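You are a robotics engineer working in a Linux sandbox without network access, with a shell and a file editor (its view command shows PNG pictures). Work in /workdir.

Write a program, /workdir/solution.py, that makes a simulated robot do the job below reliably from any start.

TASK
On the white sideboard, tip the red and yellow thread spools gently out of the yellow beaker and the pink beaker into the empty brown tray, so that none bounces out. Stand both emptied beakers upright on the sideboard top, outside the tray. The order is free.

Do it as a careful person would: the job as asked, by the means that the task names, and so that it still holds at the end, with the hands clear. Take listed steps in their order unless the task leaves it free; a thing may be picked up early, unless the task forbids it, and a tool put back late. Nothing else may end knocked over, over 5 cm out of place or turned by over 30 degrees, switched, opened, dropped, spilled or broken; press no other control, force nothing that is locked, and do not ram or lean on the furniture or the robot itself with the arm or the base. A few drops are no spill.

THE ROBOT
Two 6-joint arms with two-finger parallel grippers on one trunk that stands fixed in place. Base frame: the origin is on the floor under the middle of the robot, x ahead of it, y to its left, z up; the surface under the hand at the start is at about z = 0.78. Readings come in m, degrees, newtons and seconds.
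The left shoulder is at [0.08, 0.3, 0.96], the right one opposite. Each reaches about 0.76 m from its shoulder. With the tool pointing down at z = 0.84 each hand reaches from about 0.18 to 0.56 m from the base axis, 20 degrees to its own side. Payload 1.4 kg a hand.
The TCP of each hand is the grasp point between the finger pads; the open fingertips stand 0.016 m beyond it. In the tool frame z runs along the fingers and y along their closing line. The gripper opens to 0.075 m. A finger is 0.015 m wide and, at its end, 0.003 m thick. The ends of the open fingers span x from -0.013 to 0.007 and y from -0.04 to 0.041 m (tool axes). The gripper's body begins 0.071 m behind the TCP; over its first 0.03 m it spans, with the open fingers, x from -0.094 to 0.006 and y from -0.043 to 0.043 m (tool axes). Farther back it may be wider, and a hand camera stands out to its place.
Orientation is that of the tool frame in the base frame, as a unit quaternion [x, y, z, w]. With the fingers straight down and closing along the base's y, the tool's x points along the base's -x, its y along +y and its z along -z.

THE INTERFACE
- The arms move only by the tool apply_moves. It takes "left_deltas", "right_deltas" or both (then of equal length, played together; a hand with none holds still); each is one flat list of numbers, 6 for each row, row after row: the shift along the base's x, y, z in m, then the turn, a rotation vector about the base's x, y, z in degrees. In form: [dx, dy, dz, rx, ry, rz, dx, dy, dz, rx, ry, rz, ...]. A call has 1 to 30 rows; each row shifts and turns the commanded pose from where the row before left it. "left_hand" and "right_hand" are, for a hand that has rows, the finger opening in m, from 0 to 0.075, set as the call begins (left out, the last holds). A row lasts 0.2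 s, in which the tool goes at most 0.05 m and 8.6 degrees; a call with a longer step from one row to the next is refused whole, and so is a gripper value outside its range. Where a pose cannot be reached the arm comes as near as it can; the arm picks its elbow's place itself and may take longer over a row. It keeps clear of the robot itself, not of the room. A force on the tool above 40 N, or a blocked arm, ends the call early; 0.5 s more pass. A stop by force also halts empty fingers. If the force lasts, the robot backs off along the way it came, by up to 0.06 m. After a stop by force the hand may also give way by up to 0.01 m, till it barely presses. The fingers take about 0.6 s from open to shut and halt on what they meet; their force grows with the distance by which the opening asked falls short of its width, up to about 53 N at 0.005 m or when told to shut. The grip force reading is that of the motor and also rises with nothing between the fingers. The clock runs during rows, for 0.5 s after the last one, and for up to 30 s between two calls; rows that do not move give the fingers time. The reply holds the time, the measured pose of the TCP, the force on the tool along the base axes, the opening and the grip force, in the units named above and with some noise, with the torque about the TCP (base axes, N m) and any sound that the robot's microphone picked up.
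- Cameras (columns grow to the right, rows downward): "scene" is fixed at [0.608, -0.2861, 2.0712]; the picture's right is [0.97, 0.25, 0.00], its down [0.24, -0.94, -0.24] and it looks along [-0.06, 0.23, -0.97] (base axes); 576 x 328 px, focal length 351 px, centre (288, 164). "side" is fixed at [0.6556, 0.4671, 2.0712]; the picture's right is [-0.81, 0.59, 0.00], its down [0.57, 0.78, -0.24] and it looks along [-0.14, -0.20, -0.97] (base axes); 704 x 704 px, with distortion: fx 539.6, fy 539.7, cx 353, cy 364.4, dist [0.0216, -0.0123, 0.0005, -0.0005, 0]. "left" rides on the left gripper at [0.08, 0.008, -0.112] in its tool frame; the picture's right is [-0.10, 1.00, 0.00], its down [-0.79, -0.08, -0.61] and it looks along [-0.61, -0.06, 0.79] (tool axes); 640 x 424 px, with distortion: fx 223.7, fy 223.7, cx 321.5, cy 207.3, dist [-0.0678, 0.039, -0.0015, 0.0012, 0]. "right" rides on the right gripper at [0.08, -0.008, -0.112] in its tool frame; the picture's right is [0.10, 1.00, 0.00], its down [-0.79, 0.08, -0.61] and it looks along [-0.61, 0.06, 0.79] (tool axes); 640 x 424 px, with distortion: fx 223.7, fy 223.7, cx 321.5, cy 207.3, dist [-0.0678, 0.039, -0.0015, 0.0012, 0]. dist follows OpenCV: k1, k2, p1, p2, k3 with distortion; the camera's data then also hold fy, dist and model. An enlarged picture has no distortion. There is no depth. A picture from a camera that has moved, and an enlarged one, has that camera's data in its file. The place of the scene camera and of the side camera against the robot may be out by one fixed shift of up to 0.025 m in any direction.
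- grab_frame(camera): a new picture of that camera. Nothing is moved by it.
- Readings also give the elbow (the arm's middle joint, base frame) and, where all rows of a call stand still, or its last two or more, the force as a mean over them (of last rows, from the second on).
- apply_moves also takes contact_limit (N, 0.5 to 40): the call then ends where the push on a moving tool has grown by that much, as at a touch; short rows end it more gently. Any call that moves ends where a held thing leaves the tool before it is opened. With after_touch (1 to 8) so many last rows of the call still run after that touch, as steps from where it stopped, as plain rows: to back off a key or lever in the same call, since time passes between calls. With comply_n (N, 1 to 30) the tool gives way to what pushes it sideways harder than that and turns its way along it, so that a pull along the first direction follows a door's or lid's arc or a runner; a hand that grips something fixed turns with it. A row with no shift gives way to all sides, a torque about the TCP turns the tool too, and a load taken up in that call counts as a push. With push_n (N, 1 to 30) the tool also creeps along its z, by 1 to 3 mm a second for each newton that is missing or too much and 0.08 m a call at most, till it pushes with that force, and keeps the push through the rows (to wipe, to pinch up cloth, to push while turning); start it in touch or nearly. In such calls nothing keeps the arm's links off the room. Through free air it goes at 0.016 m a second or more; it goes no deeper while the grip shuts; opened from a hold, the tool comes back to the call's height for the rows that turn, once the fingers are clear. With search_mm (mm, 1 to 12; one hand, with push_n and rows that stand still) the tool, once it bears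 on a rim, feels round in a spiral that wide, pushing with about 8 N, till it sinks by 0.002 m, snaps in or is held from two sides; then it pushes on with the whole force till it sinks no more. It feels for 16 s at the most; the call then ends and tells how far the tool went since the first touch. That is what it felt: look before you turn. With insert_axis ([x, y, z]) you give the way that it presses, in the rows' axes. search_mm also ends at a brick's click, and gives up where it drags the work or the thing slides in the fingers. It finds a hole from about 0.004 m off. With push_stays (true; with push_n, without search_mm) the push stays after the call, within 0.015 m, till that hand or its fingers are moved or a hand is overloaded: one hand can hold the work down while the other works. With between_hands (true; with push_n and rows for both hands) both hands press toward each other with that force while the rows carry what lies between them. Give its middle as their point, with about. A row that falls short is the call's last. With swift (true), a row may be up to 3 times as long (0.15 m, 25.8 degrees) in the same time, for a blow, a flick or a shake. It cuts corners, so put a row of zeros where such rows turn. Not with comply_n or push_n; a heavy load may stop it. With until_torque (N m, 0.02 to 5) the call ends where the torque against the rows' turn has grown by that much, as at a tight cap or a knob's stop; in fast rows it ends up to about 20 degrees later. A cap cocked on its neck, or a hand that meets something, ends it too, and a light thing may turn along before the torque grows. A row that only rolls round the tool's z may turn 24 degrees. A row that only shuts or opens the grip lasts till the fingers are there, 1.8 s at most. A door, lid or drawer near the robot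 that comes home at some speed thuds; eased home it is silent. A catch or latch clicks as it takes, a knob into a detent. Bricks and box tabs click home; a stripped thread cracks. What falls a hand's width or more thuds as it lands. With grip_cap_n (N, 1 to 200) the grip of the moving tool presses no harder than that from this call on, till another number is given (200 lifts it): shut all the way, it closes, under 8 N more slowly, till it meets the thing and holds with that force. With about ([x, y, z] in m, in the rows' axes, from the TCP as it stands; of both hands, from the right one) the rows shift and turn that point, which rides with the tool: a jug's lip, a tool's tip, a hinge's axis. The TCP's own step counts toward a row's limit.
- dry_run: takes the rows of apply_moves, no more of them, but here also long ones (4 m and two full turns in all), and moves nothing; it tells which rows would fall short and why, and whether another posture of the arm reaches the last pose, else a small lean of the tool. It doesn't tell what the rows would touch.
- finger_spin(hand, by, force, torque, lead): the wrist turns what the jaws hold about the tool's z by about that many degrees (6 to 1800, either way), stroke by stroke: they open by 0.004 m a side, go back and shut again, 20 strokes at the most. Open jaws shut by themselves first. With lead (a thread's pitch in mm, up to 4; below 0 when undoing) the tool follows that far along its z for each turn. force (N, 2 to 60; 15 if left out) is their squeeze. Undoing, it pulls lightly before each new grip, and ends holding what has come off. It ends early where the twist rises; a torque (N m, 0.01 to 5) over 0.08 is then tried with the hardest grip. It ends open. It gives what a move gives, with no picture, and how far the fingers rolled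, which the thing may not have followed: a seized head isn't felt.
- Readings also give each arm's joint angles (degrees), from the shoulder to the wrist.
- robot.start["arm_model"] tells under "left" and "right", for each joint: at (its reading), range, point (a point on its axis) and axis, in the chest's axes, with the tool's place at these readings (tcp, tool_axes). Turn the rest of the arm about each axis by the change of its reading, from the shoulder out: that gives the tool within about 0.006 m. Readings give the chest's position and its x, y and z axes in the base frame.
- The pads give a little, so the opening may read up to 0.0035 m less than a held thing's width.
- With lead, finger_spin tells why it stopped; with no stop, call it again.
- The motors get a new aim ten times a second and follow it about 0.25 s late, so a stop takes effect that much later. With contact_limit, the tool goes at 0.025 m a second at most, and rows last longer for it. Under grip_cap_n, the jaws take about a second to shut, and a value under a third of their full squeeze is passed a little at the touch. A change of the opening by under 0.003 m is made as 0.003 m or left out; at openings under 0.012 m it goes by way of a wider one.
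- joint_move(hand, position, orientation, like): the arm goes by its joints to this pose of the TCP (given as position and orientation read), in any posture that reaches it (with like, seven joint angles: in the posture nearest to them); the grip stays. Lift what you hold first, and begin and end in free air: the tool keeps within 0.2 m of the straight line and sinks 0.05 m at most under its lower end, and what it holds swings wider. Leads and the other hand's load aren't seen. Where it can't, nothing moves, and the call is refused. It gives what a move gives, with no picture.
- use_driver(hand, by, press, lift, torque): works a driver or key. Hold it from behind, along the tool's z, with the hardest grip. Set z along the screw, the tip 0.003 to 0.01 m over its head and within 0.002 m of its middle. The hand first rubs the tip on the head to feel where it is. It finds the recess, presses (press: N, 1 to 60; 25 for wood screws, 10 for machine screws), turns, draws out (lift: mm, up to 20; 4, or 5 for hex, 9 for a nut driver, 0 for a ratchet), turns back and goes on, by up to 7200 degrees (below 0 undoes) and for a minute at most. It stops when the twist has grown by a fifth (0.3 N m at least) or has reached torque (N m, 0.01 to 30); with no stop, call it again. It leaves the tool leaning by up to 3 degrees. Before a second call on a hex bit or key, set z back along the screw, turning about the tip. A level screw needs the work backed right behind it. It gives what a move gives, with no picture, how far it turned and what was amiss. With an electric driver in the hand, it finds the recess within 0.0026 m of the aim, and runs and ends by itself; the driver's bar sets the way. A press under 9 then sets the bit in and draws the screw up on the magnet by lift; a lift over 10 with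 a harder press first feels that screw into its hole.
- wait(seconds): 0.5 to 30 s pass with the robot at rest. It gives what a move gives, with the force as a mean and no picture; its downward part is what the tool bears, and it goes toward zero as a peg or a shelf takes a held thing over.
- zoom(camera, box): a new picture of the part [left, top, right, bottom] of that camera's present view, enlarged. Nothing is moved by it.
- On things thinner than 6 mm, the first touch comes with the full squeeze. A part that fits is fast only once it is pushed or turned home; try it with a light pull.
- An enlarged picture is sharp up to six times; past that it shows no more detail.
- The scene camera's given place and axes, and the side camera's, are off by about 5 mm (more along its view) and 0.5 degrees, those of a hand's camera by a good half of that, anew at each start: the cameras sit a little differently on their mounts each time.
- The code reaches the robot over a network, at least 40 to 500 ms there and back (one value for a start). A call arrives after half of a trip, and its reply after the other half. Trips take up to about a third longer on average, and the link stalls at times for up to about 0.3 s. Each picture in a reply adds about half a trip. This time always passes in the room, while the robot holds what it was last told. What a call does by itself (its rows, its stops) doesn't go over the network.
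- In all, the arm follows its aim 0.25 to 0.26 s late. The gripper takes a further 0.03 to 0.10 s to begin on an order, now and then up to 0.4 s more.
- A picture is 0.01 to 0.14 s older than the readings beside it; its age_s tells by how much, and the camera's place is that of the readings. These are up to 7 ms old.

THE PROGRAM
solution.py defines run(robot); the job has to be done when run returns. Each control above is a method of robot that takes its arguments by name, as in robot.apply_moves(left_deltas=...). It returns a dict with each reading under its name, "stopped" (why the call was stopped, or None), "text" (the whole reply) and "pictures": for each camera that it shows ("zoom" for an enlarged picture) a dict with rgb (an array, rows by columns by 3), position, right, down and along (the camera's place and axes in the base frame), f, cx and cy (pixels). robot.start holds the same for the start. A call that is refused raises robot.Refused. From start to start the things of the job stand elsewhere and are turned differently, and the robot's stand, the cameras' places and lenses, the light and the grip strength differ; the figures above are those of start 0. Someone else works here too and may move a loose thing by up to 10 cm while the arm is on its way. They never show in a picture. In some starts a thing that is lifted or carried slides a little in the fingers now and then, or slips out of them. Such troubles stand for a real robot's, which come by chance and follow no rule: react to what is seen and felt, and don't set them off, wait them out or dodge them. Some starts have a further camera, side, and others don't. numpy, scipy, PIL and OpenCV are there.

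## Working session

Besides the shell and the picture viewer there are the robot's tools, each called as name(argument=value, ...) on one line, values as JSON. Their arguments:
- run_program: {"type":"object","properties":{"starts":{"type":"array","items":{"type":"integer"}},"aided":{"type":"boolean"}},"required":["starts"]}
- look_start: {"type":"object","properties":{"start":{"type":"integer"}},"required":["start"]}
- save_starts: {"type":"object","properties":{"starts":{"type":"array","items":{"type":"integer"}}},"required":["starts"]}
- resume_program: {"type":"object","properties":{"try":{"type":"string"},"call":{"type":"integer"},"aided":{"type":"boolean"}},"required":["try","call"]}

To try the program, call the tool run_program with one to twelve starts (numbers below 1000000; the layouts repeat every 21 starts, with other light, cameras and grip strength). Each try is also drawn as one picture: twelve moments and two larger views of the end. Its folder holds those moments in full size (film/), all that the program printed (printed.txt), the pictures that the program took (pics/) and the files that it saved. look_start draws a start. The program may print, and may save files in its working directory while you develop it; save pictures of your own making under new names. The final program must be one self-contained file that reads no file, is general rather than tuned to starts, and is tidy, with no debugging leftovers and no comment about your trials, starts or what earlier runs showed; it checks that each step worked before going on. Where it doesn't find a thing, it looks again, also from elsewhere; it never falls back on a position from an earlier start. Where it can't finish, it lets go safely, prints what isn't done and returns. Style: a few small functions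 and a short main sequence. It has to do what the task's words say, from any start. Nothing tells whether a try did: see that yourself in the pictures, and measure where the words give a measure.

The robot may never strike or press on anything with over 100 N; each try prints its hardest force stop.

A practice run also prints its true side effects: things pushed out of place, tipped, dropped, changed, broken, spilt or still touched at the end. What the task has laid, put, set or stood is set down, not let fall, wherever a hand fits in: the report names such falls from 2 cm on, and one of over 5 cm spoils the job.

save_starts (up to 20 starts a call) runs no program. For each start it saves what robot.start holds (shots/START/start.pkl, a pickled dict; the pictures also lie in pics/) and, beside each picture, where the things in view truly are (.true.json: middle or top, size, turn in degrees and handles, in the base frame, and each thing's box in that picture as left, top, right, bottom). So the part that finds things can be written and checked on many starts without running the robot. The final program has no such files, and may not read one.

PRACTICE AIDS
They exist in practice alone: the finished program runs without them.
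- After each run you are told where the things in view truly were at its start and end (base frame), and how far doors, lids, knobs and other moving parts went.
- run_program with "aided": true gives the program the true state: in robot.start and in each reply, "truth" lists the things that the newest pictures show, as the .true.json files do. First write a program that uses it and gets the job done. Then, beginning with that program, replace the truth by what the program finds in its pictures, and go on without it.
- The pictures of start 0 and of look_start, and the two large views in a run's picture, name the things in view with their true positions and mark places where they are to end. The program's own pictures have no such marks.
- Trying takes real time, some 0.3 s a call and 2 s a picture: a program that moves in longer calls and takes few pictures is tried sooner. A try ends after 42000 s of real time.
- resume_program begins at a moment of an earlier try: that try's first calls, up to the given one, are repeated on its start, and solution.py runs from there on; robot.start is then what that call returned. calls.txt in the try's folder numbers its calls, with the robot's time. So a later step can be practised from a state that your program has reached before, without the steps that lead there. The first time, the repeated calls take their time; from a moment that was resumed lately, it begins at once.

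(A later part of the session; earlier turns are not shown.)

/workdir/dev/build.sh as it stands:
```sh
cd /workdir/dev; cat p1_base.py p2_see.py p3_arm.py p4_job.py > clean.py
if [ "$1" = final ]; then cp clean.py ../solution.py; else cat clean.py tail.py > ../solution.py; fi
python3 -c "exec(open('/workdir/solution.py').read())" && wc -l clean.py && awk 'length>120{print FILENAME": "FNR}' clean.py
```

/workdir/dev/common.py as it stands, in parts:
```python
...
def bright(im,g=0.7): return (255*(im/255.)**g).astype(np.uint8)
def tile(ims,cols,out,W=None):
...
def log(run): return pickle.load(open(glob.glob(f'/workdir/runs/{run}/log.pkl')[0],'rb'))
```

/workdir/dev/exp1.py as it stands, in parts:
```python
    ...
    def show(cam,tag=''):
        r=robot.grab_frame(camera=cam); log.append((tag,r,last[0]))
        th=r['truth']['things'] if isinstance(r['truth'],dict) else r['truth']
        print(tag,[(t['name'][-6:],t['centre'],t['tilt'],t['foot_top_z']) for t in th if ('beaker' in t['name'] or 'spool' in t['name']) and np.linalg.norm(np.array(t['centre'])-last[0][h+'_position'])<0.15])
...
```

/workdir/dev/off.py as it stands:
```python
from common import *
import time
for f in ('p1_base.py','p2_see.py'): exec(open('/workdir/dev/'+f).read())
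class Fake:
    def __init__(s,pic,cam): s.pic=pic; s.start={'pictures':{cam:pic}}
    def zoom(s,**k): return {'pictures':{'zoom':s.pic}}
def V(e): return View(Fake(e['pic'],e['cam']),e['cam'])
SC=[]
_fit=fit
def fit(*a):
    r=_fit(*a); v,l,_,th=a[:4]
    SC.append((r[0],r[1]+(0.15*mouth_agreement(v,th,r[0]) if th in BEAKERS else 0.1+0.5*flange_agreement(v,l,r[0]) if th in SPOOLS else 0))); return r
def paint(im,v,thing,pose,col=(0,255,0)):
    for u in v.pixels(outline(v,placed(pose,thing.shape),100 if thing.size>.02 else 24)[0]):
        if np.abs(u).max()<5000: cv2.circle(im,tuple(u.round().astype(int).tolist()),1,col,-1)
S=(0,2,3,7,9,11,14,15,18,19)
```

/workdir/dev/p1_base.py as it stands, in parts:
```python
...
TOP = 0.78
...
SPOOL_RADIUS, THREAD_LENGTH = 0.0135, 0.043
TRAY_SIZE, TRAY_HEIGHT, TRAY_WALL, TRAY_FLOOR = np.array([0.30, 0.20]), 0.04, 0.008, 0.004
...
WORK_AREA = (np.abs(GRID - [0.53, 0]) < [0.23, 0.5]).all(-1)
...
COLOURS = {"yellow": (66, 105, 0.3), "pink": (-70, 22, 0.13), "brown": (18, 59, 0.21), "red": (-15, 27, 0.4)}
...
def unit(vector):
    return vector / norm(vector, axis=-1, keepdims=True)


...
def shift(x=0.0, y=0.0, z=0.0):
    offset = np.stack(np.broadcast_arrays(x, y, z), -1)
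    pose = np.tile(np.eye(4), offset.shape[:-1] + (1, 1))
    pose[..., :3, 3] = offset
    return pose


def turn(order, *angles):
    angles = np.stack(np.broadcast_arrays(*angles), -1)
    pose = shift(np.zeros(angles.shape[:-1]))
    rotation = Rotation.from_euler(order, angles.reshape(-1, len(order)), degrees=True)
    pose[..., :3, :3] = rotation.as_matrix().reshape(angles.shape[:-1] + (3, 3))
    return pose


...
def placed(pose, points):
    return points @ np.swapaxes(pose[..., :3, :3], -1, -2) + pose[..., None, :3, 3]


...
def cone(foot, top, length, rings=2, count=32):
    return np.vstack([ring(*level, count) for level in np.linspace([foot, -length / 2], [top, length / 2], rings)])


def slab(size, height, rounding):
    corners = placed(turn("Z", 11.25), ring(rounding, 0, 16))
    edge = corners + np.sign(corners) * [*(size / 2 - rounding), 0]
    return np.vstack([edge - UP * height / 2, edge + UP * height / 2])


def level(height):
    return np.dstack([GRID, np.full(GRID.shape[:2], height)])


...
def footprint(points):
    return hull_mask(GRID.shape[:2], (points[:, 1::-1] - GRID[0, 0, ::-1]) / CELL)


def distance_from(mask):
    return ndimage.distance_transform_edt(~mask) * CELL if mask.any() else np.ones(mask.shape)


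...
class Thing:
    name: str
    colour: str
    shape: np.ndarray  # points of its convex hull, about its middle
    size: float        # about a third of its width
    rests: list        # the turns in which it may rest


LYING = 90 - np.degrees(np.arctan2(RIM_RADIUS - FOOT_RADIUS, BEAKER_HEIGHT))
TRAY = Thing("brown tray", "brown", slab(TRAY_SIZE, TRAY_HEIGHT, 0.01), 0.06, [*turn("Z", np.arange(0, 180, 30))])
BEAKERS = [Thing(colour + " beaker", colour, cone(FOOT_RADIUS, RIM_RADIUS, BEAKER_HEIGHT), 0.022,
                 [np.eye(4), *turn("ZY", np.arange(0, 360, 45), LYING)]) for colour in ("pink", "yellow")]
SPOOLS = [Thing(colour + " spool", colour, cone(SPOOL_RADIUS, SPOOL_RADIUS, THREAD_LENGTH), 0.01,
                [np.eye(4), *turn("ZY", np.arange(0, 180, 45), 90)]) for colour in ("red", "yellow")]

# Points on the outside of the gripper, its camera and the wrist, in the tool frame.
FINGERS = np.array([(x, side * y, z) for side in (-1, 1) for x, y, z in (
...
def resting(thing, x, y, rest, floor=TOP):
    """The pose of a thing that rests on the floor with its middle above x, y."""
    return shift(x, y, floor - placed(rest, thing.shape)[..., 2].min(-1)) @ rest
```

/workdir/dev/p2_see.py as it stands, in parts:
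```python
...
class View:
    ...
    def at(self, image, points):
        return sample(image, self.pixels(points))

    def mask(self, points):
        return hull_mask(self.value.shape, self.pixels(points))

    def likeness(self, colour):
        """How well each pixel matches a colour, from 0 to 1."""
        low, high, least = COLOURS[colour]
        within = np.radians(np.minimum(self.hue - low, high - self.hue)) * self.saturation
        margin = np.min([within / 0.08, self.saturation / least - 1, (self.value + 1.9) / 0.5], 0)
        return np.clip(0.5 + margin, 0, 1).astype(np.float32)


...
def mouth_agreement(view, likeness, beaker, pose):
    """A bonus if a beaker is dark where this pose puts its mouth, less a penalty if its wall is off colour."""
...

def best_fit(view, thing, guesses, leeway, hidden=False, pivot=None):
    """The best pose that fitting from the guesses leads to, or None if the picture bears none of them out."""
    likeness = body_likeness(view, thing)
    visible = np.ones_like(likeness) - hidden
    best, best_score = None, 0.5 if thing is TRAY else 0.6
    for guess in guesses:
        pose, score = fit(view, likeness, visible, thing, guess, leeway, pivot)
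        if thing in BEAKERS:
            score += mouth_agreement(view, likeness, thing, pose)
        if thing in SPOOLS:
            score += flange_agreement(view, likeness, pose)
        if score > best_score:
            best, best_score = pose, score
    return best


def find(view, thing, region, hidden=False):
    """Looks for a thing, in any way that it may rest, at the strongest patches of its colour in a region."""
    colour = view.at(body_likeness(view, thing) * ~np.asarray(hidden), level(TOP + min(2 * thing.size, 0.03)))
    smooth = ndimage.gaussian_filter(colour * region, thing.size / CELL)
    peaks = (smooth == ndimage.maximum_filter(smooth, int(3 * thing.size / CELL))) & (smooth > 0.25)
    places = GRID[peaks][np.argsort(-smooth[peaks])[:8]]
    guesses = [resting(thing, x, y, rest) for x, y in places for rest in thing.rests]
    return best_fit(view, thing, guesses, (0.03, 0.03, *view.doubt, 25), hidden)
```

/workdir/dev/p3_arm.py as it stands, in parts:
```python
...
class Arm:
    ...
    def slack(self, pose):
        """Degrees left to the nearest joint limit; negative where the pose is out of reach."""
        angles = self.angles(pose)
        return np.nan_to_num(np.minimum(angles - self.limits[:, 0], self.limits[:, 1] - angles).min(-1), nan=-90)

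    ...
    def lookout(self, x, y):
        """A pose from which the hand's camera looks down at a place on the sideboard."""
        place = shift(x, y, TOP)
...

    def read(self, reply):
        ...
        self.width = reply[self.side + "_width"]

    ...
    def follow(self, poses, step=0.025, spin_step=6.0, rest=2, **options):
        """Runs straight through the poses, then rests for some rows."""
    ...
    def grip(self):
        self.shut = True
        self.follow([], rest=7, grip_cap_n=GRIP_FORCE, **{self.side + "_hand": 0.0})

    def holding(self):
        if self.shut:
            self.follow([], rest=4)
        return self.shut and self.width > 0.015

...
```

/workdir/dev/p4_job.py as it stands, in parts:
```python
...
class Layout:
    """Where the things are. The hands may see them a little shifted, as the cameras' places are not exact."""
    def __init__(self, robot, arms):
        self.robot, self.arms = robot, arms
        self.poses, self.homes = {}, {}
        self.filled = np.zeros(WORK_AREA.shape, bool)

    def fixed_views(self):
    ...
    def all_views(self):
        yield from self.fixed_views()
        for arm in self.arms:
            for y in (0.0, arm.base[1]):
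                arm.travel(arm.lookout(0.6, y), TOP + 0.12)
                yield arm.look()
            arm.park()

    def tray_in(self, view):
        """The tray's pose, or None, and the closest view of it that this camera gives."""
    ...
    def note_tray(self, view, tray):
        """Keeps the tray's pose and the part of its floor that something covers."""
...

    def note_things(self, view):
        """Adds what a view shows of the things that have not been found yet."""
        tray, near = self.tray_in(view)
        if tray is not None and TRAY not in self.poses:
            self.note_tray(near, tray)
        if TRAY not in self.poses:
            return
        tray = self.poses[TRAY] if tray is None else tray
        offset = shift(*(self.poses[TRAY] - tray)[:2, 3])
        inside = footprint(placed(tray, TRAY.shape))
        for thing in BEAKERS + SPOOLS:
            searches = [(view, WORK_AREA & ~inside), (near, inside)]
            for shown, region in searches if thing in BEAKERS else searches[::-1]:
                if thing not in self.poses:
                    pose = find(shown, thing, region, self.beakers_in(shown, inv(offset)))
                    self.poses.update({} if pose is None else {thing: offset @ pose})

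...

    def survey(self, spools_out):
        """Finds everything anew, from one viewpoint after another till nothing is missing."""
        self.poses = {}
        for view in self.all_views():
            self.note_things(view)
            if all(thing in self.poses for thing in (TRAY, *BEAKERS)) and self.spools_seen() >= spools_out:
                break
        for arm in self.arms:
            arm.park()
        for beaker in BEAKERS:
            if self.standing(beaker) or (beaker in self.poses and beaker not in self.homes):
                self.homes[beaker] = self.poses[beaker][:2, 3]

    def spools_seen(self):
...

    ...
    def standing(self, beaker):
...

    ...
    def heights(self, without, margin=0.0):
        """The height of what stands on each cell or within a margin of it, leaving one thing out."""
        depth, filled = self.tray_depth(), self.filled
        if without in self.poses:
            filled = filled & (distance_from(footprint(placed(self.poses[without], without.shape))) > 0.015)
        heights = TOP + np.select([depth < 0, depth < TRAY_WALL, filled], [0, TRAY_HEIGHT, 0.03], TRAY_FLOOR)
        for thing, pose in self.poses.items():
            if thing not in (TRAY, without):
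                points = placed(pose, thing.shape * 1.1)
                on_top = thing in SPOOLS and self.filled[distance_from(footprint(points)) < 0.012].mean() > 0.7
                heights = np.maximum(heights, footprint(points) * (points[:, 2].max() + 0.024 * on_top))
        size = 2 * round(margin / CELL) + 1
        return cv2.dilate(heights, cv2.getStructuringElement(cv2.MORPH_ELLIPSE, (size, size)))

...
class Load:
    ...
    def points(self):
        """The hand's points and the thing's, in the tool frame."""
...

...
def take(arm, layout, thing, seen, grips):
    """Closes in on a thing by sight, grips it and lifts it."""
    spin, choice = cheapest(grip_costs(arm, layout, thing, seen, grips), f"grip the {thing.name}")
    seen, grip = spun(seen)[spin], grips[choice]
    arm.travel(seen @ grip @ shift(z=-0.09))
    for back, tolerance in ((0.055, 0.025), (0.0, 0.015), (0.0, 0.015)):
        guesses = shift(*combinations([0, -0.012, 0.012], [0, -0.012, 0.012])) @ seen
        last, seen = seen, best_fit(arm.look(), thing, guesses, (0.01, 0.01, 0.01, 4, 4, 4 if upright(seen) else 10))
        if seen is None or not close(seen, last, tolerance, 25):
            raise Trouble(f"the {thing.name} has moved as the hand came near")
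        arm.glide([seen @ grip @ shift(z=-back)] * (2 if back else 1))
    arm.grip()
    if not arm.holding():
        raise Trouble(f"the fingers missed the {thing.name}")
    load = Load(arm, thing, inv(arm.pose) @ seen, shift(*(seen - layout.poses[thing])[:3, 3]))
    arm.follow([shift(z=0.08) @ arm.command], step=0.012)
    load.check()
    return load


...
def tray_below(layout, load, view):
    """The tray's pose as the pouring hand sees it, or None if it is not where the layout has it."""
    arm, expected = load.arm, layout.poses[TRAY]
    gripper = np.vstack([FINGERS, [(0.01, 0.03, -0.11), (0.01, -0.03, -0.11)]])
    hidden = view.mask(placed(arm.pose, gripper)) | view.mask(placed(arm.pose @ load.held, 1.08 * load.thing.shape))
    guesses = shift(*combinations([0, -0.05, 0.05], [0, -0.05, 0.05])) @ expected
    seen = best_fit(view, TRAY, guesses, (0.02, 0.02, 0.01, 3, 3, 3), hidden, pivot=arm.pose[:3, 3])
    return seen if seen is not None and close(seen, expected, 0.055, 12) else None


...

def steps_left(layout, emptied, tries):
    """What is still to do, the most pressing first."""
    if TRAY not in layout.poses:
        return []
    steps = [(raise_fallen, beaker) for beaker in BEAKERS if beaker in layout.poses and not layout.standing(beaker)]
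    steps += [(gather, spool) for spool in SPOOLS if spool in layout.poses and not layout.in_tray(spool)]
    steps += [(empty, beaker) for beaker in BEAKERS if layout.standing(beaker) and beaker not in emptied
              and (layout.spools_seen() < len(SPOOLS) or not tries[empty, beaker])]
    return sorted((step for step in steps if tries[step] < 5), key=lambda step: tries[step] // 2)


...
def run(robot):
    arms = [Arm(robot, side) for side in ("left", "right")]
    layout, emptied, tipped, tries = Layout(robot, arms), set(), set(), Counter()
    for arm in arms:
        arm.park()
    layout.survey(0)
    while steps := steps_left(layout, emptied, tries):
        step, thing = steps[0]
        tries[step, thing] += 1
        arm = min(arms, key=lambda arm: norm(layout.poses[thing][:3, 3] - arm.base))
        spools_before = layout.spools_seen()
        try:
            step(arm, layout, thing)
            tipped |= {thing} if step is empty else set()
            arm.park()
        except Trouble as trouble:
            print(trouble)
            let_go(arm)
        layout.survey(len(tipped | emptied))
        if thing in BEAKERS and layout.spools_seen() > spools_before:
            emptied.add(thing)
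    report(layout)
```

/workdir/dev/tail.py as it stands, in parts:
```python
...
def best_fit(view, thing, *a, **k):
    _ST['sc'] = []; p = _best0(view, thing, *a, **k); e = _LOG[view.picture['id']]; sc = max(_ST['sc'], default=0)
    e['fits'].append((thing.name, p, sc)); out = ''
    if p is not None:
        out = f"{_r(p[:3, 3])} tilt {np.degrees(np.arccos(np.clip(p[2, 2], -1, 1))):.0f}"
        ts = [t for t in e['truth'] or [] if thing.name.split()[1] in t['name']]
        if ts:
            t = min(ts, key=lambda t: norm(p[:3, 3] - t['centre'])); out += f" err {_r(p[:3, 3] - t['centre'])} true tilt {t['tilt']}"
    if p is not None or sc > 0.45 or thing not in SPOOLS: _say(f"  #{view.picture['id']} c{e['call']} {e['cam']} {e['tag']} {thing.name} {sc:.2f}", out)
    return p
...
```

```bash
cd /workdir; tail -n +76 runs/007_start0/log.txt | grep -v -E "scene|side|TROUBLE|gather|let_go" | sed -E 's/the force on the tool changed.*//; s/true tilt/tt/' | cut -c1-150 | head -70
```

```text
  #31 c87 left look/all_views brown tray 0.24 
  #31 c87 left look/all_views red spool 0.52 
  #32 c89 left look/all_views brown tray 0.23 
  #33 c93 right look/all_views brown tray 0.64 [486, 121, 799] tilt 2 err [16, 28, -1] tt 0
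  #34 c95 right look/all_views brown tray 0.08 
  #34 c95 right look/all_views red spool 0.87 [690, -418, 793] tilt 91 err [170, -218, -16] tt 0
  #34 c95 right look/all_views yellow spool 0.55 
  #40 c107 left look/all_views brown tray 0.28 
  #40 c107 left look/all_views red spool 0.49 
  #41 c109 left look/all_views brown tray 0.23 
  #42 c113 right look/all_views brown tray 0.67 [485, 116, 799] tilt 1 err [15, 23, -1] tt 0
  #43 c115 right look/all_views brown tray 0.10 
  #43 c115 right look/all_views red spool 0.82 [689, -418, 793] tilt 93 err [169, -218, -16] tt 0
  #43 c115 right look/all_views yellow spool 0.59 
empty yellow beaker c 116
  #44 c118 right look/examine yellow beaker 1.14 [524, -207, 825] tilt 1 err [4, -7, 2] tt 0
take yellow beaker c 118
  #45 c120 right look/take yellow beaker 1.00 [521, -203, 829] tilt 3 err [1, -3, 6] tt 0
  glide 1,0,1 1,0,1
  #46 c123 right look/take yellow beaker 1.00 [521, -202, 828] tilt 3 err [1, -2, 5] tt 0
  glide -2,0,-1
  #47 c125 right look/take yellow beaker 0.66 [523, -202, 828] tilt 3 err [-1, 1, 5] tt 0
  glide 0,0,0
  #48 c130 right look/check yellow beaker 0.71 [520, -206, 895] tilt 4 err [0, 1, 4] tt 1
  held [-1, -3, -4] [3, 0] w 0.0673
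pour c 130
  plan at [391, 70] head -60 lip [75, 60, 44, 41, 39, 36, 42, 53, 65, 65] slack 18 0.7s
  #49 c132 right look/check yellow beaker 0.94 [382, 86, 886] tilt 77 err [-4, 6, 2] tt 77
  held [-2, -3, -3] [1, 0] w 0.0673
  #49 c132 right look/check brown tray 0.99 [473, 94, 798] tilt 1 err [3, 1, -2] tt 0
  plan at [391, 70] head -60 lip [75, 60, 44, 41, 39, 39, 49, 60, 71, 71] slack 18 0.6s
  glide 2,0,3 0,0,-3 1,0,4
  glide 0,0,-1 0,0,0 0,0,0 0,-1,0 -1,0,-1 -1,0,-1 3,-3,-2
put c 147
  #52 c149 right look/check yellow beaker 0.71 [523, -204, 898] tilt 3 err [0, 1, 4] tt 3
  held [0, -3, -4] [3, 0] w 0.0673
  glide 2,-1,3 1,0,1
  lowered 15 force [0.2, -0.9, 4.8] w 0.0673
  #57 c162 left look/all_views brown tray 0.25 
  #58 c164 left look/all_views brown tray 0.24 
  #59 c168 right look/all_views brown tray 0.61 [482, 123, 799] tilt 1 err [15, 25, -1] tt 0
  #60 c170 right look/all_views brown tray 0.17 
empty yellow beaker c 171
  #61 c173 right look/examine yellow beaker 1.15 [536, -210, 825] tilt 1 err [3, -7, 2] tt 0
take yellow beaker c 173
  #62 c175 right look/take yellow beaker 0.99 [535, -263, 826] tilt 3 err [-2, -4, 3] tt 0
  #67 c184 left look/all_views brown tray 0.27 
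  #67 c184 left look/all_views red spool 0.54 
  #68 c186 left look/all_views brown tray 0.26 
  #69 c190 right look/all_views brown tray 0.59 [482, 126, 799] tilt 1 err [15, 28, -1] tt 0
  #70 c192 right look/all_views brown tray 0.07 
  #70 c192 right look/all_views red spool 0.80 [691, -419, 792] tilt 90 err [254, -406, -17] tt 180
  #76 c204 left look/all_views brown tray 0.28 
  #77 c206 left look/all_views brown tray 0.22 
  #78 c210 right look/all_views brown tray 0.60 [482, 122, 800] tilt 1 err [15, 24, 0] tt 0
  #79 c212 right look/all_views brown tray 0.09 
  #79 c212 right look/all_views red spool 0.68 [690, -418, 792] tilt 93 err [253, -405, -17] tt 180
  #85 c224 left look/all_views brown tray 0.30 
  #85 c224 left look/all_views red spool 0.56 
  #86 c226 left look/all_views brown tray 0.21 
  #87 c230 right look/all_views brown tray 0.60 [482, 128, 798] tilt 2 err [15, 30, -2] tt 0
  #88 c232 right look/all_views brown tray 0.08 
  #88 c232 right look/all_views red spool 0.71 [690, -421, 792] tilt 92 err [253, -408, -17] tt 180
empty yellow beaker c 233
  #89 c235 right look/examine yellow beaker 1.15 [539, -267, 825] tilt 1 err [2, -8, 2] tt 0
take yellow beaker c 235
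  #90 c237 right look/take yellow beaker 1.00 [537, -263, 829] tilt 3 err [0, -4, 6] tt 0
  glide 0,-1,-1 0,0,-1
  #91 c240 right look/take yellow beaker 1.00 [537, -260, 828] tilt 3 err [0, -1, 5] tt 0
  glide 0,1,2
```

```bash
cd /workdir/dev; cat > show.py <<'E'
import sys
from off import *
# usage: show.py run ids... [w=..] : pictures of a run with the fitted outlines
run=sys.argv[1]; L=log(run); ids=[int(a) for a in sys.argv[2:] if a.isdigit()]; W=[int(a[2:]) for a in sys.argv if a.startswith('w=')] or [400]
TH={t.name:t for t in [TRAY,*BEAKERS,*SPOOLS]}; ims=[]
for i in ids:
    e=L[i]; v=V(e); im=bright(e['pic']['rgb']).copy()
    for n,p,sc in e['fits']:
        if p is not None: paint(im,v,TH[n],p)
    cv2.putText(im,str(i),(5,25),0,0.8,(255,0,0),2); ims.append(im)
tile(ims,min(len(ims),1600//W[0]),'t.png',W=W[0])
E
python3 show.py 007_start0 5 6 13 31 32 33 54 59; grep -E "^empty|^gather|^raise" ../runs/007_start0/log.txt | tr '\n' ';'; sed -n 17,22p ../runs/007_start0/calls.txt | cut -c1-250
```

```text
empty pink beaker c 4;raise_fallen pink beaker c 25;raise_fallen pink beaker c 50;gather red spool c 76;gather red spool c 96;empty yellow beaker c 116;empty yellow beaker c 171;gather red spool c 193;gather red spool c 213;empty yellow beaker c 233;empty yellow beaker c 290;gather red spool c 347;empty yellow beaker c 367;17 36.1 s apply_moves
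18 37.5 s apply_moves
19 44.1 s apply_moves
20 47.7 s apply_moves
21 49.5 s apply_moves
22 51.3 s apply_moves
```

View /workdir/dev/t.png

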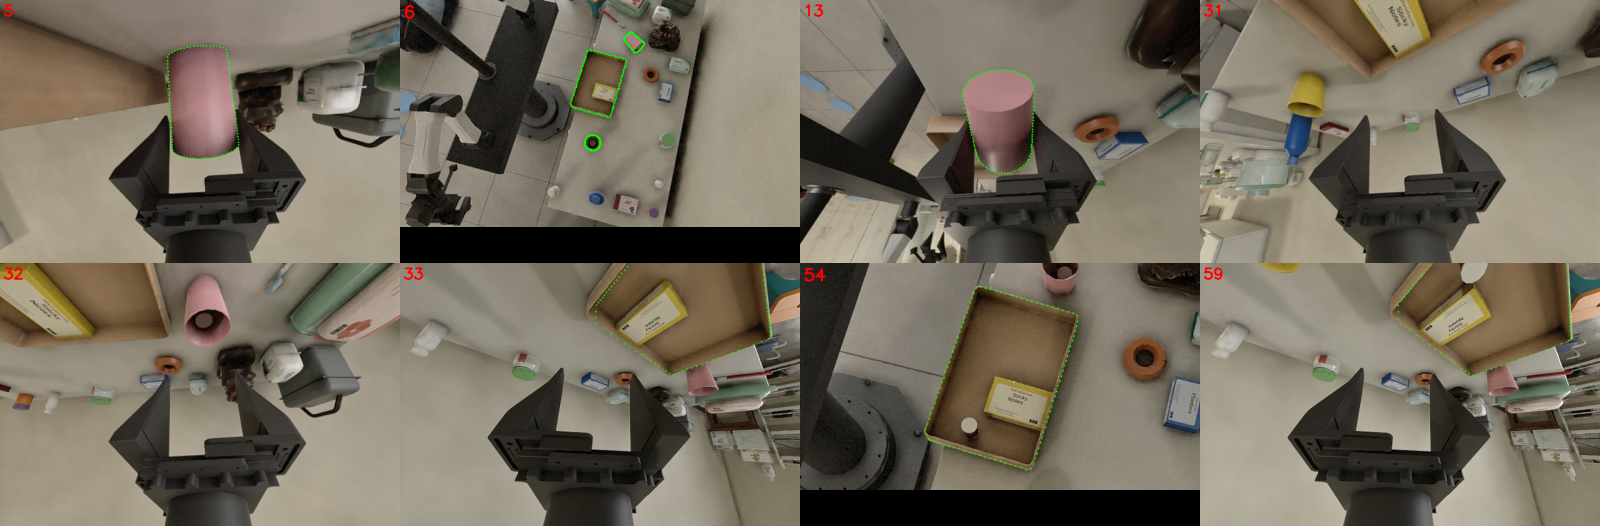

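```bash
cd /workdir/dev; python3 - <<'E'
def sub(f,*pairs):
    s=open(f).read()
    for a,b in pairs:
        assert a in s,(f,a); s=s.replace(a,b)
    open(f,'w').write(s)
sub('p1_base.py',('''for colour in ("red", "yellow")]
''','''for colour in ("red", "yellow")]
SPOOL_END = Thing("spool end", "white", cone(0.014, 0.014, 0.003), 0.009, [np.eye(4)])
'''))
sub('p2_see.py',('''        low, high, least = COLOURS[colour]
        within = np.radians(np.minimum(self.hue - low, high - self.hue)) * self.saturation
        margin = np.min([within / 0.08, self.saturation / least - 1, (self.value + 1.9) / 0.5], 0)
        return np.clip(0.5 + margin, 0, 1).astype(np.float32)''','''        if colour == "white":
            margins = [1 - self.saturation / 0.2, (self.value + 0.6) / 0.3]
        else:
            low, high, least = COLOURS[colour]
            within = np.radians(np.minimum(self.hue - low, high - self.hue)) * self.saturation
            margins = [within / 0.08, self.saturation / least - 1, (self.value + 1.9) / 0.5]
        return np.clip(0.5 + np.min(margins, 0), 0, 1).astype(np.float32)'''),
('''def best_fit(view, thing, guesses, leeway, hidden=False, pivot=None):''','''def best_fit(view, thing, guesses, leeway, least=0.45, hidden=False, pivot=None):'''),
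("    best, best_score = None, 0.5 if thing is TRAY else 0.6\n","    best, best_score = None, least\n"),
("def find(view, thing, region, hidden=False):","def find(view, thing, region, hidden=False, floor=TOP):"),
("level(TOP + min(2 * thing.size, 0.03))","level(floor + min(thing.size, 0.02) * 1.5)"),
("resting(thing, x, y, rest) for","resting(thing, x, y, rest, floor) for"),
("(0.03, 0.03, *view.doubt, 25), hidden)","(0.03, 0.03, *view.doubt, 25), 0.5 if thing is TRAY else 0.6, hidden)"))
sub('p3_arm.py',('''        if self.shut:
            self.follow([], rest=4)
        return''','''        """Whether the fingers, told once more to shut, stop on something."""
        if self.shut:
            self.grip()
        return'''),("rest=7, grip","rest=8, grip"))
s=open('p4_job.py').read()
a=s.index("    def note_things"); b=s.index("    def survey")
s=s[:a]+'''    def note_changes(self, view):
        """Keeps where the sideboard has changed since the first look: a spilled spool can only be there."""
        looks = view.at(view.tones, level(TOP + SPOOL_RADIUS))
        self.first_looks = looks if self.first_looks is None else self.first_looks
        change = ndimage.uniform_filter(norm(looks - self.first_looks, axis=-1), 3)
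        self.changed = WORK_AREA & (distance_from(change > 2.5) < 0.02)

    def note_things(self, view):
        """Adds what a view shows of the things that have not been found yet."""
        tray, near = self.tray_in(view)
        if tray is not None and TRAY not in self.poses:
            self.note_tray(near, tray)
        if TRAY not in self.poses:
            return
        tray = self.poses[TRAY] if tray is None else tray
        offset, inside = shift(*(self.poses[TRAY] - tray)[:2, 3]), footprint(placed(tray, TRAY.shape))
        searches = [(beaker, beaker, *where, TOP) for beaker in BEAKERS
                    for where in ((view, WORK_AREA & ~inside), (near, inside))]
        searches += [(spool, spool, *where, TOP) for spool in SPOOLS
                     for where in ((near, inside), (view, self.changed & ~inside))]
        searches += [(spool, SPOOL_END, near, inside, TOP + THREAD_LENGTH) for spool in SPOOLS]
        for thing, sign, shown, region, floor in searches:
            if thing not in self.poses:
                known = [shown.mask(placed(inv(offset) @ pose, 1.15 * other.shape))
                         for other, pose in self.poses.items() if other is not TRAY]
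                pose = find(shown, sign, region, np.any(known, axis=0), floor)
                if pose is not None:
                    self.poses[thing] = shift(z=(TOP - floor) / 2) @ offset @ pose

'''+s[b:]
open('p4_job.py','w').write(s)
sub('p4_job.py',("        self.filled = np.zeros(WORK_AREA.shape, bool)\n","        self.filled = self.changed = self.first_looks = None\n"),
("arm.lookout(0.6, y)","arm.lookout(0.53, y)"),
("            self.note_things(view)\n","            if view.camera == \"scene\":\n                self.note_changes(view)\n            self.note_things(view)\n"),
('''                on_top = thing in SPOOLS and self.filled[distance_from(footprint(points)) < 0.012].mean() > 0.7
                heights = np.maximum(heights, footprint(points) * (points[:, 2].max() + 0.024 * on_top))''','''                heights = np.maximum(heights, footprint(points) * (points[:, 2].max() + TRAY_FLOOR))'''),
("3, 3, 3), hidden, pivot=arm.pose[:3, 3])","3, 3, 3), 0.5, hidden, arm.pose[:3, 3])"),
('''    arm.grip()
    if not arm.holding():''','''    arm.grip()
    if arm.width < 0.015:'''),
("def steps_left(layout, emptied, tries):","def steps_left(layout, tries, pours, emptied):"),
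('''if layout.standing(beaker) and beaker not in emptied
              and (layout.spools_seen() < len(SPOOLS) or not tries[empty, beaker])]
    return sorted((step for step in steps if tries[step] < 5), key=lambda step: tries[step] // 2)''','''if layout.standing(beaker) and beaker not in emptied
              and pours[beaker] < (2 if layout.spools_seen() < len(SPOOLS) else 1)]
    return [step for step in steps if tries[step] < 6]'''),
("layout, emptied, tipped, tries = Layout(robot, arms), set(), set(), Counter()","layout, tries, pours, emptied = Layout(robot, arms), Counter(), Counter(), set()"),
("steps_left(layout, emptied, tries):","steps_left(layout, tries, pours, emptied):"),
("            tipped |= {thing} if step is empty else set()\n","            pours.update([thing] if step is empty else [])\n"),
("len(tipped | emptied)","len({*pours, *emptied})"))
sub('tail.py',("thing.name.split()[1] in t['name']","thing.name.replace('spool end', 'a spool').split()[1] in t['name']"),("thing not in SPOOLS:","'spool' not in thing.name:"))
sub('off.py',("0.15*mouth_agreement(v,th,r[0])","mouth_agreement(v,l,th,r[0])"),("0.1+0.5*flange","flange"))
sub('show.py',("*SPOOLS]","*SPOOLS,SPOOL_END]"))
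E
sh build.sh; cat > v11.py <<'E'
from off import *
L=log('007_start0')
for i,e in enumerate(L):
    if i in (25,54,56,59,64,100):
        v=V(e); T=find(v,TRAY,WORK_AREA); 
        if T is None: print(i,e['cam'],'no tray'); continue
        SC.clear(); P=find(v,SPOOL_END,footprint(placed(T,TRAY.shape)),False,TOP+THREAD_LENGTH); print(i,e['cam'],sorted(round(r[1],2) for r in SC),None if P is None else P[:3,3].round(3))
for s in S:
    es=[e for e in log(f'006_start{s}') if e['tag']=='tray']; out=[]
    for e in es:
        v=V(e); t=[t for t in e['truth'] if 'tray' in t['name']][0]; T=shift(*t['centre'])@turn("Z",t['yaw'])
        SC.clear(); find(v,SPOOL_END,footprint(placed(T,TRAY.shape*.9)),False,TOP+THREAD_LENGTH); out.append(round(float(max([r[1] for r in SC],default=0)),2))
    print(s,out,end='; ')
E
python3 v11.py
```

```text
902 clean.py
25 scene [np.float64(0.23), np.float64(0.24), np.float64(0.24), np.float64(0.26), np.float64(0.3), np.float64(0.42)] None
54 scene [np.float64(0.25), np.float64(0.29), np.float64(0.48), np.float64(1.0)] [ 0.428 -0.004  0.825]
56 side [np.float64(0.0), np.float64(0.23), np.float64(0.32), np.float64(0.34), np.float64(0.42), np.float64(1.0)] [ 0.428 -0.025  0.825]
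59 right [np.float64(0.13), np.float64(0.14), np.float64(0.23), np.float64(0.27), np.float64(0.28), np.float64(0.4), np.float64(0.56), np.float32(0.9)] [ 0.443 -0.002  0.832]
64 scene [np.float64(0.25), np.float64(0.25), np.float64(0.29), np.float64(0.46), np.float64(1.0)] [ 0.428 -0.004  0.825]
100 side [np.float64(0.0), np.float64(0.0), np.float64(0.22), np.float64(0.22), np.float64(0.35), np.float64(0.55), np.float64(1.0)] [ 0.429 -0.028  0.825]
0 [0.3, 0.39, 0.5, 0.41]; 2 [0.54, 0.55, 0.55, 0.8]; 3 [0.56, 0.56, 0.57, 0.59]; 7 [0.5]; 9 [0.46, 0.46, 1.0, 0.34]; 11 [0.36, 0.51, 0.61, 0.74]; 14 [0.47, 0.45, 0.36, 0.49]; 15 [0.31, 0.32, 0.39, 0.61]; 18 [0.53, 0.51, 0.62, 0.86]; 19 [0.29, 0.28, 0.28, 0.85]; 
```

```bash
cd /workdir/dev; cat > ed.py <<'E'
def sub(f,*pairs):
    s=open('/workdir/dev/'+f).read()
    for a,b in pairs:
        assert a in s,(f,a); s=s.replace(a,b)
    open('/workdir/dev/'+f,'w').write(s)
E
python3 - <<'E'
from ed import *
sub('p1_base.py',("    rests: list        # the turns in which it may rest\n","    rests: list        # the turns in which it may rest\n    sure: float = 0.6  # the score from which a fit counts as a find\n\n    def swollen(self, by):\n        return self.shape + by * unit(self.shape)\n"),
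("0.009, [np.eye(4)])","0.009, [np.eye(4)], 0.8)"),
('slab(TRAY_SIZE, TRAY_HEIGHT, 0.01), 0.06, [*turn("Z", np.arange(0, 180, 30))])','slab(TRAY_SIZE, TRAY_HEIGHT, 0.01), 0.06,\n             [*turn("Z", np.arange(0, 180, 30))], 0.5)'))
sub('p2_see.py',("0.5 if thing is TRAY else 0.6, hidden)","thing.sure, hidden)"))
sub('p4_job.py',("1.15 * other.shape","other.swollen(0.008)"),("thing.shape * 1.1","thing.swollen(0.004)"),("1.08 * load.thing.shape","load.thing.swollen(0.004)"))
E
sh build.sh; cat > brief.py <<'E'
import sys,re,glob,os
for d in sorted(glob.glob(f'/workdir/runs/{sys.argv[1]}_start*'),key=lambda d:int(d.split('start')[1])):
    t=open(d+'/log.txt').read(); steps=re.findall(r'^(empty|raise_fallen|gather) (\w+)',t,re.M)
    lips=[max(eval(x)[3:7]) for x in re.findall(r'lip (\[.*?\]) slack.*\n  glide',t)]
    low=re.findall(r'lowered (-?\d+)',t); hv=len(re.findall(r'look/all_views brown',t)); sv=len(re.findall(r'side fixed_views/all_views brown',t))
    tb=[x.replace('in take','').replace('in pour','') for x in re.findall(r'#(\d+) c\d+ (?:left|right) look/check brown tray (\S+) (?:.*err (\[.*\]))?',t) and []]
    tr=[m[0]+(m[1] or '') for m in re.findall(r'look/check brown tray (\S+) (?:.*err (\[.*\]))?',t)]
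    print(os.path.basename(d),' '.join(a[0]+b[0].upper() for a,b in steps),'lip',lips,'low',','.join(low),'tray',' '.join(tr).replace(', ',','),f'side{sv} hand{hv}' if sv else '','plans',t.count('plan at'))
E
```

```text
907 clean.py
```

run_program(starts=[0,3,7,11], aided=true)

```text
start 0: the program ran to its end; ended at 191 s after 89 calls; force stops 0; side effects: none; picture: runs/008_start0/film.png
truly, at the start (base frame, m): plastic beaker middle [0.52, -0.2, 0.823], turned 0.0 degrees; catch-all tray middle [0.475, 0.098, 0.8], turned -93.0 degrees; thread spool middle [0.52, -0.2, 0.809], turned 0.0 degrees; sideboard top top [0.652, 0.095, 0.78], turned -90.0 degrees; plastic beaker middle [0.52, 0.3, 0.823], turned 0.0 degrees; thread spool middle [0.52, 0.3, 0.809], turned 0.0 degrees; hand sanitiser bottle middle [0.41, -0.445, 0.83], turned -60.0 degrees; toothbrush middle [0.451, 0.46, 0.787], turned -30.0 degrees; baby oil bottle middle [0.6, -0.42, 0.868], turned 0.0 degrees; sticky notes pack middle [0.515, 0.056, 0.795], turned -3.0 degrees; hand wipes pack middle [0.505, 0.57, 0.85], turned -15.0 degrees; baby wipes pack middle [0.505, 0.57, 0.807], turned 160.0 degrees; tape roll middle [0.71, 0.2, 0.792], turned 0.0 degrees; carved money toad middle [0.735, 0.4, 0.845], turned 0.0 degrees; card wallet case middle [0.73, -0.42, 0.791], turned 0.0 degrees; sideboard top drawer middle [0.58, 0.095, 0.633], slid to 0.0 (shut 0.0, open 0.363)
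truly, at the end (base frame, m): plastic beaker middle [0.527, -0.203, 0.823], turned -3.0 degrees; catch-all tray middle [0.473, 0.103, 0.8], turned -94.0 degrees; thread spool middle [0.493, 0.001, 0.798], turned 63.0 degrees; sideboard top top [0.652, 0.095, 0.78], turned -90.0 degrees; plastic beaker middle [0.529, 0.317, 0.823], turned 2.0 degrees; thread spool middle [0.436, 0.107, 0.798], turned 167.0 degrees; hand sanitiser bottle middle [0.41, -0.445, 0.83], turned -60.0 degrees; toothbrush middle [0.451, 0.46, 0.787], turned -30.0 degrees; ballpoint pen middle [0.45, 0.687, 0.784], turned 5.0 degrees; hand wipes pack middle [0.505, 0.57, 0.85], turned -15.0 degrees; baby wipes pack middle [0.505, 0.57, 0.807], turned 160.0 degrees
truly, parts that move: sideboard top drawer slides from 0 (shut) to 363 (open) mm: 0 at the start, 0 to 0 on the way, 0 at the end; sideboard near door turns from 0 (shut) to 100 (open) degrees: 0 at the start, 0 to 0 on the way, 0 at the end; sideboard second drawer slides from 0 (shut) to 363 (open) mm: 0 at the start, 0 to 0 on the way, 0 at the end
Done: both spools are in the tray, both beakers stand.

start 3: the program ran to its end; ended at 204 s after 88 calls; force stops 0; side effects: none; picture: runs/008_start3/film.png
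truly, at the start (base frame, m): plastic beaker middle [0.47, -0.25, 0.823], turned 0.0 degrees; catch-all tray middle [0.497, -0.081, 0.8], turned 5.0 degrees; thread spool middle [0.47, -0.25, 0.809], turned 0.0 degrees; sideboard top top [0.602, 0.045, 0.78], turned -90.0 degrees; plastic beaker middle [0.47, 0.25, 0.823], turned 0.0 degrees; thread spool middle [0.47, 0.25, 0.809], turned 0.0 degrees; toothbrush middle [0.401, 0.41, 0.787], turned -30.0 degrees; hand sanitiser bottle middle [0.36, -0.495, 0.83], turned -60.0 degrees; hand wipes pack middle [0.455, 0.52, 0.85], turned -15.0 degrees; baby oil bottle middle [0.55, -0.47, 0.868], turned 0.0 degrees; baby wipes pack middle [0.455, 0.52, 0.807], turned 160.0 degrees; carved money toad middle [0.685, 0.35, 0.845], turned 0.0 degrees; cotton pads pack middle [0.645, 0.462, 0.825], turned -5.0 degrees; sticky notes pack middle [0.533, -0.035, 0.795], turned 95.0 degrees; tape roll middle [0.66, 0.15, 0.792], turned 0.0 degrees; card wallet case middle [0.68, -0.47, 0.791], turned 0.0 degrees
truly, at the end (base frame, m): plastic beaker middle [0.482, -0.255, 0.823], turned -11.0 degrees; catch-all tray middle [0.496, -0.081, 0.8], turned 5.0 degrees; thread spool middle [0.398, -0.106, 0.809], turned 178.0 degrees; sideboard top top [0.602, 0.045, 0.78], turned -90.0 degrees; plastic beaker middle [0.482, 0.246, 0.823], turned -26.0 degrees; thread spool middle [0.454, -0.072, 0.798], turned -36.0 degrees; hand sanitiser bottle middle [0.36, -0.495, 0.83], turned -60.0 degrees; ballpoint pen middle [0.4, 0.637, 0.784], turned 5.0 degrees; hand wipes pack middle [0.455, 0.52, 0.85], turned -15.0 degrees; toothbrush middle [0.401, 0.41, 0.787], turned -30.0 degrees; baby wipes pack middle [0.455, 0.52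, 0.807], turned 160.0 degrees
truly, parts that move: sideboard near door turns from 0 (shut) to 100 (open) degrees: 0 at the start, 0 to 0 on the way, 0 at the end; sideboard top drawer slides from 0 (shut) to 363 (open) mm: 0 at the start, 0 to 0 on the way, 0 at the end
Done: both spools are in the tray, both beakers stand.

start 7: the program ran to its end; ended at 240 s after 114 calls; force stops 0; side effects: none; picture: runs/008_start7/film.png
truly, at the start (base frame, m): plastic beaker middle [0.52, -0.3, 0.823], turned 0.0 degrees; catch-all tray middle [0.511, -0.037, 0.8], turned 88.0 degrees; thread spool middle [0.52, -0.3, 0.809], turned 0.0 degrees; sideboard top top [0.652, -0.005, 0.78], turned -90.0 degrees; plastic beaker middle [0.52, 0.2, 0.823], turned 0.0 degrees; thread spool middle [0.52, 0.2, 0.809], turned 0.0 degrees; hand sanitiser bottle middle [0.41, -0.545, 0.83], turned -60.0 degrees; toothbrush middle [0.451, 0.36, 0.787], turned -30.0 degrees; hand wipes pack middle [0.505, 0.47, 0.85], turned -15.0 degrees; baby wipes pack middle [0.505, 0.47, 0.807], turned 160.0 degrees; baby oil bottle middle [0.6, -0.52, 0.868], turned 0.0 degrees; ballpoint pen middle [0.45, 0.587, 0.784], turned 5.0 degrees; sticky notes pack middle [0.47, 0.004, 0.795], turned 178.0 degrees; cotton pads pack middle [0.695, 0.412, 0.825], turned -5.0 degrees; carved money toad middle [0.735, 0.3, 0.845], turned 0.0 degrees; tape roll middle [0.71, 0.1, 0.792], turned 0.0 degrees
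truly, at the end (base frame, m): plastic beaker middle [0.527, -0.3, 0.823], turned 0.0 degrees; catch-all tray middle [0.511, -0.036, 0.8], turned 88.0 degrees; thread spool middle [0.574, -0.115, 0.798], turned -172.0 degrees; sideboard top top [0.652, -0.005, 0.78], turned -90.0 degrees; plastic beaker middle [0.548, 0.195, 0.823], turned -20.0 degrees; thread spool middle [0.498, -0.112, 0.798], turned 156.0 degrees; hand sanitiser bottle middle [0.41, -0.545, 0.83], turned -60.0 degrees; ballpoint pen middle [0.45, 0.587, 0.784], turned 5.0 degrees
truly, parts that move: sideboard near door turns from 0 (shut) to 100 (open) degrees: 0 at the start, 0 to 0 on the way, 0 at the end; sideboard top drawer slides from 0 (shut) to 363 (open) mm: 0 at the start, 0 to 0 on the way, 0 at the end; sideboard second drawer slides from 0 (shut) to 363 (open) mm: 0 at the start, 0 to 0 on the way, 0 at the end
the pink beaker is no longer where it was
the pink beaker has moved as the hand came near
Done: both spools are in the tray, both beakers stand.

start 11: the program ran to its end; ended at 188 s after 86 calls; force stops 0; side effects: none; picture: runs/008_start11/film.png
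truly, at the start (base frame, m): plastic beaker middle [0.52, -0.2, 0.823], turned 0.0 degrees; catch-all tray middle [0.545, -0.047, 0.8], turned 3.0 degrees; thread spool middle [0.52, -0.2, 0.809], turned 0.0 degrees; sideboard top top [0.652, 0.095, 0.78], turned -90.0 degrees; plastic beaker middle [0.52, 0.3, 0.823], turned 0.0 degrees; thread spool middle [0.52, 0.3, 0.809], turned 0.0 degrees; hand sanitiser bottle middle [0.41, -0.445, 0.83], turned -60.0 degrees; toothbrush middle [0.451, 0.46, 0.787], turned -30.0 degrees; baby oil bottle middle [0.6, -0.42, 0.868], turned 0.0 degrees; hand wipes pack middle [0.505, 0.57, 0.85], turned -15.0 degrees; baby wipes pack middle [0.505, 0.57, 0.807], turned 160.0 degrees; tape roll middle [0.71, 0.2, 0.792], turned 0.0 degrees; carved money toad middle [0.735, 0.4, 0.845], turned 0.0 degrees; sticky notes pack middle [0.583, -0.003, 0.795], turned 93.0 degrees; card wallet case middle [0.73, -0.42, 0.791], turned 0.0 degrees; cotton pads pack middle [0.695, 0.512, 0.825], turned -5.0 degrees
truly, at the end (base frame, m): plastic beaker middle [0.529, -0.223, 0.823], turned 1.0 degrees; catch-all tray middle [0.544, -0.048, 0.8], turned 3.0 degrees; thread spool middle [0.506, -0.111, 0.798], turned 35.0 degrees; sideboard top top [0.652, 0.095, 0.78], turned -90.0 degrees; plastic beaker middle [0.531, 0.302, 0.823], turned 1.0 degrees; thread spool middle [0.535, -0.076, 0.798], turned 180.0 degrees; hand sanitiser bottle middle [0.41, -0.445, 0.83], turned -60.0 degrees; toothbrush middle [0.451, 0.46, 0.787], turned -30.0 degrees; hand wipes pack middle [0.505, 0.57, 0.85], turned -15.0 degrees; ballpoint pen middle [0.45, 0.687, 0.784], turned 5.0 degrees; baby wipes pack middle [0.505, 0.57, 0.807], turned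 160.0 degrees
truly, parts that move: sideboard near door turns from 0 (shut) to 100 (open) degrees: 0 at the start, 0 to 0 on the way, 0 at the end; sideboard top drawer slides from 0 (shut) to 363 (open) mm: 0 at the start, 0 to 0 on the way, 0 at the end
Done: both spools are in the tray, both beakers stand.
```

```bash
cd /workdir && python3 dev/brief.py 008; ls runs; wc -l dev/p*.py dev/tail.py; cat dev/build.sh
```

```text
008_start0 eP eY lip [31, 47] low 15,12 tray 0.95[-7,-51,-2] 0.99[-6,-47,0] 1.00[2,1,-1]  plans 5
008_start3 eP eY lip [29, 35] low 14,15 tray 0.86[-9,-5,2] 0.86[-4,3,1] side1 hand0 plans 4
008_start7 eP eP eP eY lip [39, 46] low 12,15 tray 0.48 0.54[1,62,9] 0.93[1,18,2] 0.54[0,63,11] 0.98[0,18,2] 0.96[-1,11,3]  plans 8
008_start11 eP eY lip [33, 37] low 16,17 tray 0.73[2,-11,0] 0.74[32,5,-12]  plans 4
003_start0
004_start1
005_start1
006_start0
006_start11
006_start14
006_start15
006_start18
006_start19
006_start2
006_start3
006_start7
006_start9
007_start0
008_start0
008_start11
008_start3
008_start7
  175 dev/p1_base.py
  184 dev/p2_see.py
  140 dev/p3_arm.py
  408 dev/p4_job.py
   65 dev/tail.py
  972 total
cd /workdir/dev; cat p1_base.py p2_see.py p3_arm.py p4_job.py > clean.py
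if [ "$1" = final ]; then cp clean.py ../solution.py; else cat clean.py tail.py > ../solution.py; fi
python3 -c "exec(open('/workdir/solution.py').read())" && wc -l clean.py && awk 'length>120{print FILENAME": "FNR}' clean.py
```

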